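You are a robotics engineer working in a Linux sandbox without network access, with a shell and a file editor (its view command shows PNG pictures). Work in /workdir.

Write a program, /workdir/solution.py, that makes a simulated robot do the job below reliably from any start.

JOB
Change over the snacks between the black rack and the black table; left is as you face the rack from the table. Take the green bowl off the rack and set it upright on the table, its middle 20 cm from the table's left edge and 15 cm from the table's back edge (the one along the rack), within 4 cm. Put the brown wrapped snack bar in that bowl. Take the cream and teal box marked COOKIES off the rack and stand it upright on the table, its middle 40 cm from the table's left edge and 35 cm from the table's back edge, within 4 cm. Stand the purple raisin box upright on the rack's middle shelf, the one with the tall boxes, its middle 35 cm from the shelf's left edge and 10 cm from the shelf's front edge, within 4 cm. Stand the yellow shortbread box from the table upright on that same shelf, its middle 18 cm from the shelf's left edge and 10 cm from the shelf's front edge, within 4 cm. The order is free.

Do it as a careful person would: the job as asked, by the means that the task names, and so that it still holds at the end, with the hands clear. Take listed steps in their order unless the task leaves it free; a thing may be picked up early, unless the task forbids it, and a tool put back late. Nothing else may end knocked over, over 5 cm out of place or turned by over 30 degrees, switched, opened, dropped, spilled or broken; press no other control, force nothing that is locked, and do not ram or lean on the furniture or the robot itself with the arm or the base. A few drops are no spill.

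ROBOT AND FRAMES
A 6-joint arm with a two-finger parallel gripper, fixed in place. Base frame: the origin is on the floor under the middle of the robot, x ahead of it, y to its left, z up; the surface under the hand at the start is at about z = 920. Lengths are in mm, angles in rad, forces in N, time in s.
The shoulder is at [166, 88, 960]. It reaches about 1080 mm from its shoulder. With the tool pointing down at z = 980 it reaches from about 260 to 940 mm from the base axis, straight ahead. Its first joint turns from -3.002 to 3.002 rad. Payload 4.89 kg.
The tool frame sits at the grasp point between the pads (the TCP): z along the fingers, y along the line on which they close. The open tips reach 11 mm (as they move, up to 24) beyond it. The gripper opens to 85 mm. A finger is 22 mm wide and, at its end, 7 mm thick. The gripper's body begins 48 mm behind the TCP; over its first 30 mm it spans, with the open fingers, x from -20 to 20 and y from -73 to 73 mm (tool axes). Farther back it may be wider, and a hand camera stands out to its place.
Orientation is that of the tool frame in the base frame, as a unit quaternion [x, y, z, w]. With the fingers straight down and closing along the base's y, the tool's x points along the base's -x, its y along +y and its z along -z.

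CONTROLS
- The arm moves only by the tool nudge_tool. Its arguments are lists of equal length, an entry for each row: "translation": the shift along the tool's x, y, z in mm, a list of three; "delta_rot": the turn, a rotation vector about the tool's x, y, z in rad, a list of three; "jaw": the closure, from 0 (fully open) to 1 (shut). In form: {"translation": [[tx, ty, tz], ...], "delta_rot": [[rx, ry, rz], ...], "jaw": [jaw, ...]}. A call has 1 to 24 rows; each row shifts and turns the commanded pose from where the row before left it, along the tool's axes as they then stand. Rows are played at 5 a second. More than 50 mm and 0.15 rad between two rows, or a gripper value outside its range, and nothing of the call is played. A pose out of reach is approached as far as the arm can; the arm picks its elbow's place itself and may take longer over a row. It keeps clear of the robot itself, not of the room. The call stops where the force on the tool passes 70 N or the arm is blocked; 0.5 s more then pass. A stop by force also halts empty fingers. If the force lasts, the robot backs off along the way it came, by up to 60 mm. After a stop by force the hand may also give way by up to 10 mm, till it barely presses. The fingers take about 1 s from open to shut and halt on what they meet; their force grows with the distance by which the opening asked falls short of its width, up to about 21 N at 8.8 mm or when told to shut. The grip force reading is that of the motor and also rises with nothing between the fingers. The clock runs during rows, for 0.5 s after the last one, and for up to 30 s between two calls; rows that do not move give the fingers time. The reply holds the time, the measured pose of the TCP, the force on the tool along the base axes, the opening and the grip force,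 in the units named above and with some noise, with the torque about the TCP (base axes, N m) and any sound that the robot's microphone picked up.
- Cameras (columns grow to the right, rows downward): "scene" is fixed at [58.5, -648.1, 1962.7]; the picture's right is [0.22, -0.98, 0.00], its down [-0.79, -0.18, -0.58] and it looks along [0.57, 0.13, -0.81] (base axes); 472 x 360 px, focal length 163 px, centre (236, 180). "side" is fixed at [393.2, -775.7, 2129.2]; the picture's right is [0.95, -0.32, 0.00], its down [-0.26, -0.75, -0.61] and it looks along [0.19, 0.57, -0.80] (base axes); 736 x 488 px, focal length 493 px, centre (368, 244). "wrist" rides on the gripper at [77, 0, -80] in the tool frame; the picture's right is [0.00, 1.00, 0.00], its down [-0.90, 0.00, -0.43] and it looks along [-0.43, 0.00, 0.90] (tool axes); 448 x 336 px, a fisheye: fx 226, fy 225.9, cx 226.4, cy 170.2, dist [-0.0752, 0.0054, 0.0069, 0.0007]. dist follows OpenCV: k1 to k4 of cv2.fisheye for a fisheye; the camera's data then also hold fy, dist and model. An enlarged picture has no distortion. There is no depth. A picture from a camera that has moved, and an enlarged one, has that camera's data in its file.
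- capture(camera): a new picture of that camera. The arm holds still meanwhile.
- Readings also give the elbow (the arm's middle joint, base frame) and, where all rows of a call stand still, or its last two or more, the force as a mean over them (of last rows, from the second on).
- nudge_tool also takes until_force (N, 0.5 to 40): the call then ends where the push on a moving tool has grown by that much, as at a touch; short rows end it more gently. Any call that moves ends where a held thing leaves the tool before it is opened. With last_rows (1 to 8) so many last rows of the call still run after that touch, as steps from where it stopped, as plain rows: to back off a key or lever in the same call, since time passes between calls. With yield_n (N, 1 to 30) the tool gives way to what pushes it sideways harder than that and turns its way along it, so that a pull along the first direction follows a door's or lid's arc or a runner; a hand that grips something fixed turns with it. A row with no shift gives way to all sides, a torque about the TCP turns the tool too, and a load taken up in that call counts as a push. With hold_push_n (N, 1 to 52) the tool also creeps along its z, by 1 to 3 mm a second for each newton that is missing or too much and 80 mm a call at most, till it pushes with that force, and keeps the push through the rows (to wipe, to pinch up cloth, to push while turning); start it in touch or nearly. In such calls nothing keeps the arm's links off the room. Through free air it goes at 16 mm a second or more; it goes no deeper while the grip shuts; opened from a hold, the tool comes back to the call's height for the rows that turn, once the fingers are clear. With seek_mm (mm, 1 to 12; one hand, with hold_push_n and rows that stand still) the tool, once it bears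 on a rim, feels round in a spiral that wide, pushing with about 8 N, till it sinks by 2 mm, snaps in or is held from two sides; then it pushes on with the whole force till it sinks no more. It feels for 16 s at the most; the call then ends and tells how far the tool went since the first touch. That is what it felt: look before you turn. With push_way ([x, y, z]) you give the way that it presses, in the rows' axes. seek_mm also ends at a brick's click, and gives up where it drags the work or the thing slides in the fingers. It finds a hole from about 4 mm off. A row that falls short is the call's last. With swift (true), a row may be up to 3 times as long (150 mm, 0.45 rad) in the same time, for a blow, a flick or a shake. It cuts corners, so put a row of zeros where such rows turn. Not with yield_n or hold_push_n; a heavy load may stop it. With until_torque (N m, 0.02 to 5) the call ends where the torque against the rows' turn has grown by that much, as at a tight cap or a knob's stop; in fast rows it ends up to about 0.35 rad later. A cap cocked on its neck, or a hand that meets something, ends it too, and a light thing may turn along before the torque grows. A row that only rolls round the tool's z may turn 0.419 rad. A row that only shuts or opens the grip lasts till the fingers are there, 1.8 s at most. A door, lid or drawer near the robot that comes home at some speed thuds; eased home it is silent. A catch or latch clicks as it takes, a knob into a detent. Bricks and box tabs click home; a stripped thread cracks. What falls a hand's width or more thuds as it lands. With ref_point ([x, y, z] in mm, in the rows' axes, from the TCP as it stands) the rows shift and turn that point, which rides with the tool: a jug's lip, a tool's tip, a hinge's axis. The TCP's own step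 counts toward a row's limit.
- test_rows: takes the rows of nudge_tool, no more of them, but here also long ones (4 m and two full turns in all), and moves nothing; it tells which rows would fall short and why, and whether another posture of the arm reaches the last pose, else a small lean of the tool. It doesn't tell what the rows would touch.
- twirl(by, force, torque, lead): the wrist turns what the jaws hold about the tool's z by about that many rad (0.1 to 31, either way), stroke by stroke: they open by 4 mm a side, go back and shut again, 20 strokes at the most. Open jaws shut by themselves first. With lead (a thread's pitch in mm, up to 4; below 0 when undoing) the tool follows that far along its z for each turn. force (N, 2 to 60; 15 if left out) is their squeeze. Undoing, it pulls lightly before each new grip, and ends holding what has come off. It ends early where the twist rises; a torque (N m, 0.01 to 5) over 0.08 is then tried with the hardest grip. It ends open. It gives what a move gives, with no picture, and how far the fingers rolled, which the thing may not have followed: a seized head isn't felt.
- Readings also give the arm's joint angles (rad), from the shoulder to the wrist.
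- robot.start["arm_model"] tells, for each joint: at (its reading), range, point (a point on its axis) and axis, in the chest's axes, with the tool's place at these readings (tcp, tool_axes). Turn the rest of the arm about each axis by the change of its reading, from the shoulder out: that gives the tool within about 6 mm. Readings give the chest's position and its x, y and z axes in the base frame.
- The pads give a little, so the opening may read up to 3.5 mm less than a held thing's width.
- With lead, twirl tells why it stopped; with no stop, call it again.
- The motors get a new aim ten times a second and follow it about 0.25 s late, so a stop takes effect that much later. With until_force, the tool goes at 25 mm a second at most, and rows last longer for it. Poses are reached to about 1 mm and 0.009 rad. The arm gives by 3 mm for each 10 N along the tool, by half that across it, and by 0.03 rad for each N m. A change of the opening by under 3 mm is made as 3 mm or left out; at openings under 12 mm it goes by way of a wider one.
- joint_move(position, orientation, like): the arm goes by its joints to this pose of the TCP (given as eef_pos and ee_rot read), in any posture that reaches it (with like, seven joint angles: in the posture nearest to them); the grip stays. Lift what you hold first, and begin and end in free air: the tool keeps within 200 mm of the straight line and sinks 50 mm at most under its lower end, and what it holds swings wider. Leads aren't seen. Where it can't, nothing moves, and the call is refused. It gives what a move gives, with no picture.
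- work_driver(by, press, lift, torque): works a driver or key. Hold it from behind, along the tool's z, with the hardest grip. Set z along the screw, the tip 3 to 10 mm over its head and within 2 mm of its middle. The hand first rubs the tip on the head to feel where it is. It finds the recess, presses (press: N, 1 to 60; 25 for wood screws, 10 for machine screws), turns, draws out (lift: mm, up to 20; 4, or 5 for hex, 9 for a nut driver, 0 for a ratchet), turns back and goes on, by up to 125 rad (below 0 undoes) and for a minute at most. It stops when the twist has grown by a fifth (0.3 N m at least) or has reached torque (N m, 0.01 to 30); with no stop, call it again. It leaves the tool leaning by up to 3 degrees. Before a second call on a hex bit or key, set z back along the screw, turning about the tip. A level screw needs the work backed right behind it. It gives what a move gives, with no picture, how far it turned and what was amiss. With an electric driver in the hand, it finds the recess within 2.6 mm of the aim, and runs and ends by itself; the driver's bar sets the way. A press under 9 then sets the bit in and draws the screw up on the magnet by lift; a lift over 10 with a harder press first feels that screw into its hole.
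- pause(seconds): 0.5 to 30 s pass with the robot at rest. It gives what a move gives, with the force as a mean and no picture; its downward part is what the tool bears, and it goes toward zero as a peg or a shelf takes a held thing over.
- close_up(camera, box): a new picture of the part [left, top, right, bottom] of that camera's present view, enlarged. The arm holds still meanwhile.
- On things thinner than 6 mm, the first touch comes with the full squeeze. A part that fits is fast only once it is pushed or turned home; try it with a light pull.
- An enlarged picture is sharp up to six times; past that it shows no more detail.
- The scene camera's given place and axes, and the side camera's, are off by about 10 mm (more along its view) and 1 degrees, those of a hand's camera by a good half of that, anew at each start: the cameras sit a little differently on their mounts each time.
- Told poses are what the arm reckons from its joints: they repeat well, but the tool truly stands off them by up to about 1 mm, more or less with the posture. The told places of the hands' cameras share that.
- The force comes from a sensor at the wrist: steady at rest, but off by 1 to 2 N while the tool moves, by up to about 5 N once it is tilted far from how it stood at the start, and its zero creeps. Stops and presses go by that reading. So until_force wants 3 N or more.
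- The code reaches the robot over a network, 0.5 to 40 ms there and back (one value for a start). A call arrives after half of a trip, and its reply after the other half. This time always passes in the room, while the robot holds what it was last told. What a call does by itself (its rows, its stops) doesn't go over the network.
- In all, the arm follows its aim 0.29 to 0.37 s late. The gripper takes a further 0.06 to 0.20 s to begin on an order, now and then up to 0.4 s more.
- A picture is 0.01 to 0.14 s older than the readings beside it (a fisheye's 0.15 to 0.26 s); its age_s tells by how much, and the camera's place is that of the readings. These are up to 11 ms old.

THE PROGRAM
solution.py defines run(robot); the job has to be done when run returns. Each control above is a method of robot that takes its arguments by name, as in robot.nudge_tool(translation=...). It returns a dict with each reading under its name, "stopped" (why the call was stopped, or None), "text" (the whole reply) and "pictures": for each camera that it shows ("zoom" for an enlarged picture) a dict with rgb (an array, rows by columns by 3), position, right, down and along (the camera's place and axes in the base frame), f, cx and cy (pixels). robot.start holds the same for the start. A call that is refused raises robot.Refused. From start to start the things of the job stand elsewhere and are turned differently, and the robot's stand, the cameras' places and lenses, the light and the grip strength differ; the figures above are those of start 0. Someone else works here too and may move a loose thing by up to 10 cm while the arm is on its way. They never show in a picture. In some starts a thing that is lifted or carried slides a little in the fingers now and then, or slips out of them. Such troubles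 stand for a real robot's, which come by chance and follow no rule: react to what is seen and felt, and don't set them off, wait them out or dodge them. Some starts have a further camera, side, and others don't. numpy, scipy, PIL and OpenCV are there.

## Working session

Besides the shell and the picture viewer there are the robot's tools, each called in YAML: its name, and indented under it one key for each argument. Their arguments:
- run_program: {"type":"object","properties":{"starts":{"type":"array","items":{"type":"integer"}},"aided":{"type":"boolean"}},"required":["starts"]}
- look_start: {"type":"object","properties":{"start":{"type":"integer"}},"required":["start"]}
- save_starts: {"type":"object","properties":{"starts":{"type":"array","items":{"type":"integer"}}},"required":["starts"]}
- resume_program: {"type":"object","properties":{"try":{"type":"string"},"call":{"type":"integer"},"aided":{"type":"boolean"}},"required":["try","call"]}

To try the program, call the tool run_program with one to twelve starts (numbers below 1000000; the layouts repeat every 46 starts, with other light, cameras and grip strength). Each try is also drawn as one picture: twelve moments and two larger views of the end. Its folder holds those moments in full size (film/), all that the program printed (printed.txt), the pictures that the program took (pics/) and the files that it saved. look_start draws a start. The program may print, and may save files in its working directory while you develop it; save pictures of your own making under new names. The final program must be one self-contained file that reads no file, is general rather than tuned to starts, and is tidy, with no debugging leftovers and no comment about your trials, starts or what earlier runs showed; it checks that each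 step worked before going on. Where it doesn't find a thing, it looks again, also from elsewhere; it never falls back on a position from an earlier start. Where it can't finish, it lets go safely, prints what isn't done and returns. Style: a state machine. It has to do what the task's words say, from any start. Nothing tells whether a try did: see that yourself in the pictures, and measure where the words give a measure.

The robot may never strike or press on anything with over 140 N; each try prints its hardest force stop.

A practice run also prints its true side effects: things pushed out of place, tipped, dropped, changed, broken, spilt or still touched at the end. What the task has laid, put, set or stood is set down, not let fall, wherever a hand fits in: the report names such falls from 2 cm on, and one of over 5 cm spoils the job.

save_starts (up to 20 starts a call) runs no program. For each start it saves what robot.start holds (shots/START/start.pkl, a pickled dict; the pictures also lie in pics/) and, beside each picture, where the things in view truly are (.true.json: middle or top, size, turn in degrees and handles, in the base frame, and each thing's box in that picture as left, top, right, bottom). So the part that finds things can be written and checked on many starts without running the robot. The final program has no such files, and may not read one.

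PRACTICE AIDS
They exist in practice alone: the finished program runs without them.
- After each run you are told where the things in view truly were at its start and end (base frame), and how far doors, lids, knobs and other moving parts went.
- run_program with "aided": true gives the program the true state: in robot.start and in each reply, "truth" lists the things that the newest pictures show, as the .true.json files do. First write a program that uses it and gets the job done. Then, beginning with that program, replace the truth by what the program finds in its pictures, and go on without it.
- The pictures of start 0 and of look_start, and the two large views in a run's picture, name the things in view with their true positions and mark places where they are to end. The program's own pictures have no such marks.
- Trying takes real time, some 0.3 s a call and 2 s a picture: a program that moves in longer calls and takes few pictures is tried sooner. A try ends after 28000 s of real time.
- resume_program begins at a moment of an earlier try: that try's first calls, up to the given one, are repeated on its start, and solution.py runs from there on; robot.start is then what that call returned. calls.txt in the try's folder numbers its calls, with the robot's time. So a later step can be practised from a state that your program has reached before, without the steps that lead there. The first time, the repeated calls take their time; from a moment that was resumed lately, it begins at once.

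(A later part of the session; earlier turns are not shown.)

resume_program:
  try: "011_start4"
  call: 152

```text
start 4: the program ran to its end; ended at 393 s after 13 calls; force stops 0; side effects: none; picture: runs/014_start4/film.png
truly, at the start (base frame, mm): bowl middle [643.0, -546.0, 1290.0], turned 139.0 degrees; black table top [-14.0, -1017.0, 920.0], turned -90.0 degrees; cookie box middle [576.0, -779.0, 1327.0], turned 38.0 degrees; raisin box middle [53.0, -528.0, 987.0], turned -22.0 degrees; rack's box shelf top [749.0, -633.0, 1265.0], turned -90.0 degrees; shortbread box middle [127.0, -827.0, 957.0], turned 15.0 degrees; snack bar middle [377.0, -762.0, 931.0], turned -78.0 degrees
truly, at the end (base frame, mm): bowl middle [248.0, -477.0, 945.0], turned -130.0 degrees; black table top [-14.0, -1017.0, 920.0], turned -90.0 degrees; cookie box middle [65.0, -679.0, 982.0], turned -180.0 degrees; raisin box middle [53.0, -528.0, 987.0], turned -22.0 degrees; rack's box shelf top [749.0, -633.0, 1265.0], turned -90.0 degrees; shortbread box middle [541.0, -379.0, 1302.0], turned -180.0 degrees; snack bar middle [377.0, -762.0, 931.0], turned -78.0 degrees; camera power brick middle [-105.0, -365.0, 935.0], turned -90.0 degrees; camera low-voltage lead middle [-13.0, -308.0, 913.0]
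60 375.7 60.4 0.1 
45 377.4 45.2 0.0 
39 379.1 39.1 0.1 
39 380.3 39.1 0.0 
35.8 381.9 38.0 0.0 stopped in row 3: the held thing left th
35.8 383.2 34.8 0.2 
35.8 384.5 34.8 0.1 
32.6 385.7 33.2 5.0 
32.6 387.0 33.2 5.1 
32.6 388.3 33.2 4.7 
29.4 389.7 31.9 18.0 
29.4 391.0 31.9 18.1 
60 392.9 60.8 0.1
```

```bash
cd /workdir; cat > solution.py <<'E'
def run(robot):
    def go(o,n=3):
        r=robot.nudge_tool(translation=[[0,0,0]]*n,delta_rot=[[0,0,0]]*n,jaw=[1-o/85]*n)
        print(o,r['opening'],r['grasp_force'],r['wrist_force'],(r['stopped'] or '')[:20],r.get('sound'),r['text'][-60:].split(']')[-1] if 'sound' in r['text'] else '',end=' | ')
    for o in (60,45,39,39,35.8,35.8,35.8,32.6,32.6,32.6,29.4,29.4,29.4,45,39,35.8,32.6,60): go(o)
    r=robot.capture(camera='wrist'); r=robot.close_up(camera='scene',box=[200,100,330,260])
E
```

```text
(no output)
```

resume_program:
  try: "011_start4"
  call: 152

```text
start 4: the program ran to its end; ended at 400 s after 20 calls; force stops 0; side effects: raisin box broken; picture: runs/015_start4/film.png
truly, at the start (base frame, mm): bowl middle [643.0, -546.0, 1290.0], turned 139.0 degrees; black table top [-14.0, -1017.0, 920.0], turned -90.0 degrees; cookie box middle [576.0, -779.0, 1327.0], turned 38.0 degrees; raisin box middle [53.0, -528.0, 987.0], turned -22.0 degrees; rack's box shelf top [749.0, -633.0, 1265.0], turned -90.0 degrees; shortbread box middle [127.0, -827.0, 957.0], turned 15.0 degrees; snack bar middle [377.0, -762.0, 931.0], turned -78.0 degrees
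truly, at the end (base frame, mm): bowl middle [248.0, -477.0, 945.0], turned -130.0 degrees; black table top [-14.0, -1017.0, 920.0], turned -90.0 degrees; cookie box middle [65.0, -679.0, 982.0], turned -180.0 degrees; raisin box middle [53.0, -528.0, 987.0], turned -22.0 degrees; rack's box shelf top [749.0, -633.0, 1265.0], turned -90.0 degrees; shortbread box middle [541.0, -379.0, 1302.0], turned -180.0 degrees; snack bar middle [377.0, -762.0, 931.0], turned -78.0 degrees; camera power brick middle [-105.0, -365.0, 935.0], turned -90.0 degrees; camera low-voltage lead middle [-13.0, -308.0, 913.0]
60 60.4 0.1 [-0.7, 2.2, -1.6]  None  | 45 45.2 0.0 [-0.4, 2.1, -1.8]  None  | 39 39.1 0.1 [-0.4, 2.2, -1.8]  None  | 39 39.1 0.0 [-0.3, 2.1, -1.9]  None  | 35.8 38.0 0.0 [-0.6, 2.3, -1.3] stopped in row 3: th None  | 35.8 34.8 0.2 [-0.4, 2.2, -1.3]  None  | 35.8 34.8 0.1 [-0.3, 2.3, -1.2]  None  | 32.6 33.2 5.0 [-0.1, 2.3, -1.4]  None  | 32.6 33.2 5.1 [-0.1, 2.2, -1.3]  None  | 32.6 33.2 4.7 [-0.3, 2.2, -1.2]  None  | 29.4 31.9 18.0 [0.0, 2.1, -1.3]  None  | 29.4 31.9 18.1 [0.0, 2.1, -1.2]  None  | 29.4 31.9 17.8 [-0.1, 2.1, -1.1]  None  | 45 44.8 0.0 [-0.4, 2.0, -1.2]  None  | 39 38.8 0.1 [-0.4, 2.1, -1.3]  None  | 35.8 35.5 0.0 [-0.5, 2.1, -1.1]  None  | 32.6 33.2 1.6 [-0.5, 2.2, -1.5] stopped in row 3: th None  | 60 60.0 0.1 [-0.4, 2.2, -1.3]  None  |
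```

```bash
cd /workdir; ls; wc -l src/*.py
```

```text
__pycache__
cal0.py
camlib.py
d1.py
dev_tail.py
dev_truth_eyes.py
dx0_0.npy
dx0_1.npy
e1.py
e2.py
e3.py
ex_base.py
exp_base.py
f1.py
f2.py
g1.py
kin0.py
lay.py
m1.py
m2.py
m3.py
mk_aided.sh
mont.py
o1.txt
o2.txt
offl.py
p1.py
p2.py
p3.py
pics
room0.py
runs
sc.py
shots
showlog.py
sl.py
solution.py
src
start0
tab.py
tab2.py
v
   20 src/00_head.py
  270 src/10_arm.py
   97 src/15_room.py
  208 src/20_motion.py
  268 src/30_plan.py
  223 src/50_job.py
 1086 total
```

```bash
cd /workdir; cat src/00_head.py src/10_arm.py src/15_room.py
```

```text
"""Changes over the snacks between the rack and the table.

The hand camera finds the furniture and the things, a model of the arm plans every grip and path,
and a state machine (class Job) carries the steps out and checks each of them.

Lengths are in mm and angles in rad. Once the furniture is found, everything is reckoned in the room
frame: its origin is on the floor under the table's back left corner, x runs to the right along the
back edge, y towards the rack and z up.
"""
from collections import Counter

import cv2
import numpy as np
from scipy.optimize import least_squares
from scipy.sparse.csgraph import dijkstra
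from scipy.spatial.distance import cdist
from scipy.spatial.transform import Rotation

FAR_ENOUGH = 60.0
JOINT_LEVERS = np.array([700.0, 650, 500, 300, 260, 110])


# ----------------------------------------------------------------------------
# Small geometry
# ----------------------------------------------------------------------------
UP = np.array([0.0, 0.0, 1.0])
rad = np.radians


def vec(*values):
    return np.array(values, float)


def unit(v):
    return v / (np.linalg.norm(v, axis=-1, keepdims=True) + 1e-12)


def wrap(angle, period=2 * np.pi):
    return (angle + period / 2) % period - period / 2


def heading(angle):
    angle = np.asarray(angle, float)
    return np.stack([np.cos(angle), np.sin(angle), 0 * angle], -1)


def rotation(rotvec):
    return Rotation.from_rotvec(rotvec).as_matrix()


def rotvec(matrix):
    return Rotation.from_matrix(matrix).as_rotvec()


def about_z(angle):
    return rotation(np.multiply.outer(angle, UP))


def grid(*axes):
    """Every combination of the given values, one array for each axis."""
    return [a.ravel() for a in np.meshgrid(*[np.asarray(a, float) for a in axes], indexing="ij")]


def aim(azimuth, dip, roll):
    """Tool axes for fingers that point along an azimuth, dipped under the horizon.

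    The camera hangs under the hand at roll 0 and rides on top of it at roll pi.
    """
    azimuth, dip, roll = np.broadcast_arrays(azimuth, dip, roll)
    ahead = heading(azimuth)
    z = ahead * np.cos(dip)[..., None] - UP * np.sin(dip)[..., None]
    under = -ahead * np.sin(dip)[..., None] - UP * np.cos(dip)[..., None]
    x = under * np.cos(roll)[..., None] + np.cross(z, under) * np.sin(roll)[..., None]
    return np.stack([x, np.cross(z, x), z], -1)


class Pose:
    """A place p and axes R; both may be stacks of them."""

    def __init__(self, p, R=np.eye(3)):
        self.p, self.R = np.asarray(p, float), np.asarray(R, float)

    def __mul__(self, other):
        return Pose(self.p + (self.R @ other.p[..., None])[..., 0], self.R @ other.R)

    def __getitem__(self, index):
        return Pose(self.p[index], self.R[index])

    def inverse(self):
        back = np.swapaxes(self.R, -1, -2)
        return Pose(-(back @ self.p[..., None])[..., 0], back)

    def apply(self, points):
        return points @ np.swapaxes(self.R, -1, -2) + self.p[..., None, :]

    def shifted(self, offset):
        return Pose(self.p + offset, self.R)

    def backed(self, distance):
        return Pose(self.p - self.R[..., 2] * np.asarray(distance, float)[..., None], self.R)

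    def towards(self, other, share):
        share = np.asarray(share, float)[..., None]
        turn = rotation(share * rotvec(other.R @ self.R.T))
        return Pose(self.p + share * (other.p - self.p), turn @ self.R)

    @property
    def yaw(self):
        return np.arctan2(self.R[..., 1, 0], self.R[..., 0, 0])

    @property
    def tilt(self):
        return np.arccos(np.clip(self.R[..., 2, 2], -1, 1))


class Block:
    """A box that the robot keeps out of."""

    def __init__(self, pose, size):
        self.pose, self.half = pose, np.asarray(size, float) / 2

    @staticmethod
    def spanning(*ranges):
        ranges = np.array(ranges, float)
        return Block(Pose(ranges.mean(1)), ranges[:, 1] - ranges[:, 0])

    def beyond(self, local):
        return np.abs(local) - self.half

    def distance(self, points):
        out = self.beyond((points - self.pose.p) @ self.pose.R)
        deepest = np.maximum(np.maximum(out[..., 0], out[..., 1]), out[..., 2])
        np.maximum(out, 0, out=out)
        return np.sqrt(np.einsum("...i,...i", out, out)) + np.minimum(deepest, 0)


class Drum(Block):
    """An upright cylinder that the robot keeps out of."""

    def beyond(self, local):
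        out = np.abs(local) - self.half
        out[..., 0], out[..., 1] = np.hypot(local[..., 0], local[..., 1]) - self.half[0], -1e3
        return out


# ----------------------------------------------------------------------------
# The arm: kinematics, and its shape as balls (x, y, z, radius)
# ----------------------------------------------------------------------------
UPPER_ARM, FOREARM, SIDE_STEP, WRIST_LINK, HAND_LENGTH = 425.0, 392.0, 134.0, 100.0, 242.0
FULL_OPENING = 85.0
FOLDED = vec(0, -0.7, 1.65, 1.05, np.pi / 2, 0)
CAMERA_ON_HAND = Pose([77, 0, -80], np.array([[0, 1, 0], [-0.902, 0, -0.431], [-0.431, 0, 0.902]]).T)


def tip_reach(opening):
    """How far the finger tips stand beyond the TCP."""
    return np.interp(opening, [0, 20, 40, 60, 85], [24.5, 24.5, 23, 19.5, 11])


def hand_balls(opening):
    """The gripper with its camera in the tool frame."""
    tip, half = tip_reach(opening), opening / 2
    elbow = np.interp(opening, [0, 40, 85], [55, 59, 65])
    balls = [(0, 0, -112, 40), (0, 0, -132, 40), (0, 0, -158, 42), (0, 0, -185, 41), (0, 0, -212, 41),
             (-43, 0, -94, 20), (-43, 0, -112, 20), (82, 0, -100, 22), (55, 0, -112, 12), (0, 0, -86, 30)]
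    for side in (-1, 1):
        balls += [(x, side * y, -58, 10) for x in (-10, 10) for y in (6, 18)]
        balls += [(x, side * (half + 4), tip - 4, 4) for x in (-7, 7)]
        balls += [(x, side * (half + 7), tip - z, 7) for x in (-4, 4) for z in (14, 26)]
        balls += [(0, side * (half + 12), tip - 44, 14), (0, side * (half + 19), tip - 54, 14),
                  (0, side * (half + 19 + elbow) / 2, (tip - 54 - 88) / 2, 14), (0, side * elbow, -88, 14),
                  (0, side * 34, -76, 19)]
    return np.array(balls, float)


class Arm:
    def __init__(self, start):
        model = start["arm_model"]
        self.low, self.high = np.delete(np.array(model["range"], float), 2, axis=0).T
        self.pivot_on_base = vec(*start["chest position"]) + model["point"][0]
        self.stand_in(Pose(np.zeros(3)))

    def stand_in(self, base):
        """From now on work in the frame in which the robot's base has this pose."""
        self.base = base
        self.pivot = base.apply(self.pivot_on_base[None])[0]
        self.own_blocks = [Block(base * Pose([-62, -178, 1120]), [62, 62, 660]),
                           Block(base * Pose([-55, -172, 1530]), [160, 160, 170]),
                           Block(base * Pose([20, -50, 500]), [300, 360, 620])]

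    def links(self, q):
        q = np.atleast_2d(q)
        out, left = heading(q[:, 0] + self.base.yaw), heading(q[:, 0] + self.base.yaw + np.pi / 2)

        def leaning(angle):
            return out * np.sin(angle)[:, None] + UP * np.cos(angle)[:, None]

        elbow = self.pivot + UPPER_ARM * leaning(q[:, 1])
        wrist = elbow + FOREARM * leaning(q[:, 1] + q[:, 2])
        pitch = q[:, 1] + q[:, 2] - q[:, 3]
        link = leaning(pitch + np.pi / 2)
        z = -leaning(pitch) * np.sin(q[:, 4:5]) + left * np.cos(q[:, 4:5])
        x = -link * np.cos(q[:, 5:]) - np.cross(z, link) * np.sin(q[:, 5:])
        tcp = wrist + SIDE_STEP * left + WRIST_LINK * link + HAND_LENGTH * z
        return left, elbow, wrist, link, Pose(tcp, np.stack([x, np.cross(z, x), z], -1))

    def forward(self, q):
        tool = self.links(q)[-1]
        return tool if np.ndim(q) == 2 else tool[0]

    def inverse(self, tool):
        """Joint angles for a stack of tool poses; rows of NaN where there are none."""
        p, R = np.reshape(tool.p, (-1, 3)), np.reshape(tool.R, (-1, 3, 3))
        x, z = R[..., 0], R[..., 2]
        centre = p - HAND_LENGTH * z - self.pivot
        with np.errstate(invalid="ignore", divide="ignore"):
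            turn = np.arctan2(centre[:, 1], centre[:, 0]) - np.arcsin(SIDE_STEP / np.hypot(*centre.T[:2]))
            out, left = heading(turn), heading(turn + np.pi / 2)
            q5 = np.arccos(np.clip((z * left).sum(1), -1, 1))
            pitch = np.arctan2(-(z * out).sum(1), -z[:, 2])
            link = out * np.cos(pitch)[:, None] - UP * np.sin(pitch)[:, None]
            wrist = centre - WRIST_LINK * link
            far, high = (wrist * out).sum(1), wrist[:, 2]
            q3 = np.arccos((far ** 2 + high ** 2 - UPPER_ARM ** 2 - FOREARM ** 2) / (2 * UPPER_ARM * FOREARM))
            q2 = np.arctan2(far, high) - np.arctan2(FOREARM * np.sin(q3), UPPER_ARM + FOREARM * np.cos(q3))
            middle = (self.low[3] + self.high[3]) / 2
            q4 = wrap(q2 + q3 - pitch - middle) + middle
            q6 = np.arctan2(-(x * np.cross(z, link)).sum(1), -(x * link).sum(1))
            q = np.stack([wrap(turn - self.base.yaw), q2, q3, q4, q5, q6], 1)
            q[~self.within_range(q)] = np.nan
        return q

    def within_range(self, q):
        """True where the joints are off their stops and the arm is off its singular postures."""
        inside = ((q > self.low + 0.04) & (q < self.high - 0.04)).all(1)
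        wrist_out = (UPPER_ARM * np.sin(q[:, 1]) + FOREARM * np.sin(q[:, 1] + q[:, 2])
                     + WRIST_LINK * np.cos(q[:, 1] + q[:, 2] - q[:, 3]))
        return inside & (q[:, 2] > 0.14) & (np.abs(np.sin(q[:, 4])) > 0.25) & (wrist_out > 90)

    def clearance(self, q, opening, blocks, load=None, load_blocks=None):
        """The least gap between the robot (with the points of a load) and the blocks or itself."""
        q = np.atleast_2d(q)
        gaps = np.full(len(q), -np.inf)
        valid = np.flatnonzero(np.isfinite(q).all(1))
        for first in range(0, len(valid), 400):
            part = valid[first:first + 400]
            gaps[part] = self._clearance(q[part], opening, blocks, load, load_blocks)
        return gaps

    def _clearance(self, q, opening, blocks, load, load_blocks):
        left, elbow, wrist, link, tool = self.links(q)
        shoulder = np.broadcast_to(self.pivot, elbow.shape)
        centre = tool.p - HAND_LENGTH * tool.R[..., 2]
        rods = [(shoulder + 138 * left, elbow + 138 * left, 48, 9), (elbow + 10 * left, elbow + 155 * left, 62, 4),
                (elbow + 7 * left, wrist + 7 * left, 43, 11), (wrist - 22 * left, wrist + 100 * left, 43, 5),
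                (centre - 123 * link, centre - 30 * link, 43, 4), (centre - 26 * tool.R[..., 2], centre, 43, 2)]
        centres = [a[:, None] + np.linspace(0, 1, n)[:, None] * (b - a)[:, None] for a, b, _, n in rods]
        radii = [np.full(n, float(radius)) for _, _, radius, n in rods]
        hand = hand_balls(opening)
        outer, outer_radii = tool.apply(hand[:, :3]), hand[:, 3]
        points, sizes = np.concatenate(centres + [outer], 1), np.concatenate(radii + [outer_radii])
        gap = least_gap(points, sizes, blocks + self.own_blocks)
        if load is not None:
            carried = tool.apply(load)
            gap = np.minimum(gap, least_gap(carried, 0, (blocks if load_blocks is None else load_blocks)))
            outer, outer_radii = np.concatenate([outer, carried], 1), np.concatenate([outer_radii, 0 * load[:, 0]])
        own = [(shoulder - 160 * UP, shoulder, 70), (shoulder, shoulder + 150 * left, 65)] + [r[:3] for r in rods[:3]]
        for a, b, radius in own:
            gap = np.minimum(gap, (distance_to_rod(outer, a, b) - outer_radii).min(1) - radius)
        for a, b, radius in own[:3]:
            gap = np.minimum(gap, distance_to_rod(np.concatenate(centres[3:], 1), a, b).min(1) - 43 - radius + 10)
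        return gap


def least_gap(points, radii, blocks):
    """For each row of balls, the least gap to any block; gaps are told up to FAR_ENOUGH."""
    gap = np.full(len(points), FAR_ENOUGH)
    reach = np.max(radii) + FAR_ENOUGH
    low, high = points.min((0, 1)) - reach, points.max((0, 1)) + reach
    for block in blocks:
        extent = np.abs(block.pose.R) @ block.half
        if (block.pose.p + extent > low).all() and (block.pose.p - extent < high).all():
            gap = np.minimum(gap, (block.distance(points) - radii).min(1))
    return gap


def distance_to_rod(points, a, b):
    along, offset = (b - a)[:, None], points - a[:, None]
    share = np.clip((offset * along).sum(-1) / (along * along).sum(-1), 0, 1)
    return np.linalg.norm(offset - share[..., None] * along, axis=-1)


# ----------------------------------------------------------------------------
# The furniture, in the room frame, and the things of the job
# ----------------------------------------------------------------------------
TABLE_Z, TABLE_LENGTH, TABLE_DEPTH = 920.0, 1475.0, 829.0
SHELF_Z, SHELF_LEFT, SHELF_FRONT = 1265.0, -81.0, 39.0
POSTS, POST_Y = (-72.0, 778.0), 45.0

TABLE = Block.spanning((0, TABLE_LENGTH), (-TABLE_DEPTH, 0), (0, TABLE_Z))
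SHELF = Block.spanning((-90, 795), (34, 650), (1224, SHELF_Z))
RACK = [Block.spanning((-90, 795), (34, 650), (0, 957)), Block.spanning((-90, 795), (34, 650), (1538, 2300)),
        Block.spanning((300, 795), (10, 100), (1578, 1700))]
RACK += [Drum(Pose([x, POST_Y, 1150]), [42, 42, 2300]) for x in POSTS]
# Where the stock on the shelf and the gear on the table are kept.
STOCK = [Block.spanning((632, 700), (45, 245), (SHELF_Z, 1430)), Block.spanning((-20, 400), (465, 650), (SHELF_Z, 1490)),
         Block.spanning((400, 795), (350, 650), (SHELF_Z, 1490)), Block.spanning((0, 120), (-670, -390), (900, 955)),
         Block.spanning((790, TABLE_LENGTH), (-TABLE_DEPTH, -400), (TABLE_Z, 1000))]
FURNITURE = [TABLE, SHELF] + RACK + STOCK
# Where a thing that has not been seen yet may stand.
UNSEEN_ON_TABLE = Block.spanning((40, 760), (-560, 0), (TABLE_Z, TABLE_Z + 140))
UNSEEN_ON_SHELF = Block.spanning((60, 640), (30, 470), (SHELF_Z, SHELF_Z + 140))


class Thing:
    """A loose thing. Its axes: x along its length, y through its thickness, z up when it stands upright."""

    def __init__(self, name, size, home_z, goal):
        self.name, self.size, self.home_z, self.goal = name, vec(*size), home_z, goal and vec(*goal)
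        self.width, self.pose = self.size[1], None

    def block(self, pose=None):
        return Block(pose or self.pose, self.size)

    def outline(self):
        """Points on the edges, in the thing's own frame."""
        points = np.stack(grid(*[np.linspace(-0.5, 0.5, int(side / 28) + 2) for side in self.size]), 1)
        return points[(np.abs(points) > 0.49).sum(1) >= 2] * self.size

    def foot_z(self, pose=None):
        return (pose or self.pose).apply(self.outline())[..., 2].min(-1)

    @property
    def on_shelf(self):
        return (self.home_z if self.pose is None else self.pose.p[2]) > SHELF_Z - 30

    @property
    def upright(self):
        return self.pose.tilt < 0.2

    def strayed(self, before):
        """How far the thing's outline now lies from where it lay in an earlier pose."""
        return np.abs(self.block(before).distance(self.pose.apply(self.outline()))).max()

    def standing_at(self, places, yaws):
        return Pose(places + UP * self.size[2] / 2, about_z(yaws))


class Box(Thing):
    grip_force, open_to, run_up = 14.0, FULL_OPENING, 75.0

    @property
    def release_to(self):
        return self.width + 32


class Bar(Thing):
    grip_force, open_to, run_up, release_to = 8.0, 74.0, 70.0, 50.0


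class Bowl(Thing):
    PROFILE = np.array([(31, 0), (45, 9), (57, 23), (66, 38), (71, 49)], float)
    WALL_SLOPE = rad(62)
    grip_force, open_to, run_up, release_to = 15.0, 38.0, 50.0, 34.0

    def __init__(self, *details):
        super().__init__(*details)
        self.width = 5.0

    def block(self, pose=None):
        return Drum(pose or self.pose, self.size)

    def strayed(self, before):
        return np.linalg.norm(self.pose.p - before.p)

    def outline(self):
        ring = heading(np.linspace(0, 2 * np.pi, 16, endpoint=False))
        return np.concatenate([ring * r + UP * (z - self.size[2] / 2) for r, z in self.PROFILE[::2]])


def job_things():
    """The things in the order in which they are best moved."""
    return [Bowl("green bowl", (142, 142, 49), SHELF_Z, (200, -150, TABLE_Z)),
            Box("cookie box", (162, 37, 124), SHELF_Z, (400, -350, TABLE_Z)),
            Box("shortbread box", (150, 45, 75), TABLE_Z, (SHELF_LEFT + 180, SHELF_FRONT + 100, SHELF_Z)),
            Box("raisin box", (98, 36, 135), TABLE_Z, (SHELF_LEFT + 350, SHELF_FRONT + 100, SHELF_Z)),
            Bar("snack bar", (125, 34, 21), TABLE_Z, None)]
```

```bash
cd /workdir; cat src/20_motion.py
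```

```text
# ----------------------------------------------------------------------------
# Paths
# ----------------------------------------------------------------------------
class Trouble(Exception):
    """A step did not work out; the job looks again and goes on from what it sees."""


class Space:
    """What a move has to keep clear of, with the hand as it is for that move."""

    def __init__(self, arm, blocks, opening, load=None, load_blocks=None):
        self.arm, self.blocks, self.opening, self.load, self.load_blocks = arm, blocks, opening, load, load_blocks

    def gaps(self, q):
        return self.arm.clearance(q, self.opening, self.blocks, self.load, self.load_blocks)

    def gaps_at(self, tools):
        return self.gaps(self.arm.inverse(tools))

    def straight(self, a, b):
        """Joint angles along the straight way between two tool poses, or None."""
        steps = max(np.linalg.norm(b.p - a.p) / 8, np.linalg.norm(rotvec(b.R @ a.R.T)) / 0.025)
        path = self.arm.inverse(a.towards(b, np.linspace(0, 1, int(steps) + 2)))
        return path if np.abs(np.diff(path, axis=0)).max() < 0.2 else None

    @staticmethod
    def by_joints(a, b):
        return np.linspace(a, b, int(np.abs((b - a) * JOINT_LEVERS).sum() / 14) + 2)

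    def _passable(self, q, ends, margin):
        """True for postures that keep the margin, which shrinks near the route's ends to what there is."""
        wanted = np.full(len(q), margin)
        for end, gap in zip(*ends):
            wanted = np.minimum(wanted, gap - 2 + 0.04 * np.abs((q - end) * JOINT_LEVERS).sum(1))
        fine = self.arm.within_range(q) | (np.abs(q - ends[0][0]).max(1) < 0.3)
        if self.load is not None:
            fine &= (self.arm.forward(q).R[:, 2] @ self.arm.forward(ends[0]).R[:, 2].T).max(1) > np.cos(0.3)
        fine[fine] = self.gaps(q[fine]) >= wanted[fine]
        return fine

    def _leg(self, a, b, ends, margin):
        """A clear way from a to b by the joints or in a straight line, or None."""
        for way in (lambda: self.by_joints(a, b), lambda: self.straight(self.arm.forward(a), self.arm.forward(b))):
            path = way()
            if path is not None and np.abs(path[[0, -1]] - [a, b]).max() < 0.05:
                if self._passable(path[::5], ends, margin).all() and self._passable(path, ends, margin).all():
                    return path
        return None

    def _stations(self, start, goal, count, rng):
        """Postures to pass through: round both ends, and between them."""
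        a, b = self.arm.forward(start), self.arm.forward(goal)
        share = np.clip(rng.uniform(-0.4, 1.4, count), 0, 1)
        tools = a.towards(b, share)
        spread = rng.uniform(0.1, 1, (count, 1))
        offset = rng.normal([0, -110, 20], [150, 130, 110], (count, 3)) * spread
        turn = rng.normal(0, 1.1, count) * spread[:, 0] ** 1.5
        turn[::5] = rng.uniform(-np.pi, np.pi, len(turn[::5]))
        q = self.arm.inverse(Pose(tools.p + offset, about_z(turn) @ tools.R))
        if self.load is None:
            blend = start + share[:, None] * (goal - start) + rng.normal(0, 0.45, (count, 6)) * spread
            folded = blend.copy()
            folded[:, 1:4] = FOLDED[1:4] + rng.normal(0, 0.3, (count, 3))
            q = np.concatenate([q, blend, folded[::2]])
        return rng.permutation(q[self.arm.within_range(q)])

    def _chain(self, nodes, ends, margin):
        """A chain of clear legs from the first node to the second by way of neighbours, or None."""
        cost = cdist(nodes * JOINT_LEVERS, nodes * JOINT_LEVERS)
        rank = cost.argsort(1).argsort(1)
        rank[:2] //= 4
        i, j = np.nonzero(np.triu(np.minimum(rank, rank.T) <= 12, 1))
        clear = self._passable((nodes[i] + nodes[j]) / 2, ends, margin)
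        graph, checked = np.zeros_like(cost), set()
        graph[i[clear], j[clear]] = cost[i[clear], j[clear]]
        for _ in range(120):
            before = dijkstra(graph, directed=False, indices=1, return_predecessors=True)[1]
            if before[0] < 0:
                break
            chain = [0]
            while chain[-1] != 1:
                chain.append(before[chain[-1]])
            for i, j in zip(chain, chain[1:]):
                if (i, j) not in checked and self._leg(nodes[i], nodes[j], ends, margin) is None:
                    graph[i, j] = graph[j, i] = 0
                    break
                checked.add((i, j))
            else:
                return nodes[chain]
        return None

    def route(self, start, goal, margin=24.0):
        """A short, clear path between two postures, or None."""
        ends = np.array([start, goal]), self.gaps(np.array([start, goal]))
        direct = self._leg(start, goal, ends, margin)
        if direct is not None:
            return direct
        rng = np.random.default_rng(1)
        for count, margin in ((150, margin), (500, margin * 0.75), (1000, margin * 0.5)):
            stations = self._stations(start, goal, count * 6, rng)[:count * 4]
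            chain = self._chain(np.concatenate([ends[0], stations[self._passable(stations, ends, margin)][:count]]),
                                ends, margin)
            if chain is not None:
                return self._cut_short(chain, ends, margin)
        return None

    def _cut_short(self, chain, ends, margin):
        legs, at = [], 0
        while at < len(chain) - 1:
            for ahead in range(len(chain) - 1, at, -1):
                leg = self._leg(chain[at], chain[ahead], ends, margin)
                if leg is not None:
                    legs.append(leg)
                    at = ahead
                    break
        return np.concatenate(legs)


class Driver:
    """Sends moves to the robot and keeps its last reading, in the arm's working frame."""

    def __init__(self, robot):
        self.robot, self.reading, self.arm, self.jaw = robot, robot.start, Arm(robot.start), 0.0

    @property
    def tool(self):
        return self.arm.base * Pose(self.reading["eef_pos"], Rotation.from_quat(self.reading["ee_rot"]).as_matrix())

    @property
    def joints(self):
        return np.delete(np.array(self.reading["joint angles"], float), 2)

    @property
    def opening(self):
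        return self.reading["opening"]

    @property
    def grip(self):
        return self.reading["grasp_force"]

    @property
    def force(self):
        return self.arm.base.R @ self.reading["wrist_force"]

    def play(self, tools, jaws=None, **options):
        """Goes through up to 24 tool poses; tells why the call was stopped, if it was."""
        now = self.tool
        before = Pose(np.concatenate([[now.p], tools.p[:-1]]), np.concatenate([[now.R], tools.R[:-1]]))
        steps = before.inverse() * tools
        jaws = np.full(len(tools.p), self.jaw) if jaws is None else np.asarray(jaws, float)
        self.reading = self.robot.nudge_tool(translation=steps.p.tolist(), delta_rot=rotvec(steps.R).tolist(),
                                             jaw=jaws.tolist(), **options)
        self.jaw = float(jaws[-1])
        return self.reading["stopped"]

    def hold_still(self, rows=3, jaws=None):
        rows = rows if jaws is None else len(jaws)
        self.play(self.tool.towards(self.tool, np.zeros(rows)), jaws)

    def set_opening(self, opening, rows=1):
        """Moves the fingers, gently if there are several rows for it."""
        jaw = float(np.clip(1 - opening / FULL_OPENING, 0, 1))
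        ramp = np.linspace(np.clip(1 - self.opening / FULL_OPENING, 0, 1), jaw, rows + 1)[1:]
        self.hold_still(jaws=np.concatenate([ramp, [jaw, jaw]]))

    def squeeze(self, width, force):
        """Shuts the fingers on a thing step by step, so that it is held without being crushed."""
        if width < 12:
            return self.set_opening(0, rows=6)
        self.set_opening(width + 3, rows=int((self.opening - width) / 9) + 1)
        asked, rise = width + 3, 0.0
        while asked > width - 13 and self.grip < force and self.grip + rise < 1.45 * force:
            asked, before = asked - 3.2, self.grip
            self.hold_still(jaws=[min(1 - asked / FULL_OPENING, 1)] * 3)
            rise = self.grip - before

    def line(self, tool, step, **options):
        """Goes straight to a tool pose, by about step mm a row."""
        start = self.tool
        rows = int(max(np.linalg.norm(tool.p - start.p), 250 * np.linalg.norm(rotvec(tool.R @ start.R.T))) / step) + 1
        for part in np.array_split(np.arange(1, rows + 1), (rows + 23) // 24):
            stopped = self.play(start.towards(tool, part / rows), **options)
            if stopped:
                return stopped
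        return None

    def follow(self, path, pace):
        """Plays a path of postures with soft starts and ends; pace is a share of the top speed."""
        tools = self.arm.forward(path)
        shifts = np.linalg.norm(np.diff(tools.p, axis=0), axis=1)
        turns = np.linalg.norm(rotvec(tools.R[1:] @ np.swapaxes(tools.R[:-1], 1, 2)), axis=1)
        effort = np.maximum.reduce([shifts / 44, turns / 0.13, np.abs(np.diff(path, axis=0)).max(1) / 0.15])
        along = np.concatenate([[0], np.cumsum(effort / np.broadcast_to(pace, len(path))[1:] + 1e-9)])
        calls = int(along[-1] / 20.5) + 1
        for call in range(calls):
            length = along[-1] / calls
            rows = int(np.ceil(length)) + 3
            speed = np.minimum(np.minimum(np.arange(1, rows + 1), np.arange(rows, 0, -1)) / 4, 1)
            marks = length * (call + np.cumsum(speed) / speed.sum())
            leg = self.arm.forward(np.stack([np.interp(marks, along, column) for column in path.T], 1))
            stopped = self.play(leg)
            if stopped:
                return stopped
            if np.linalg.norm(self.tool.p - leg.p[-1]) > 12:
                return "the arm fell short"
        return None
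```

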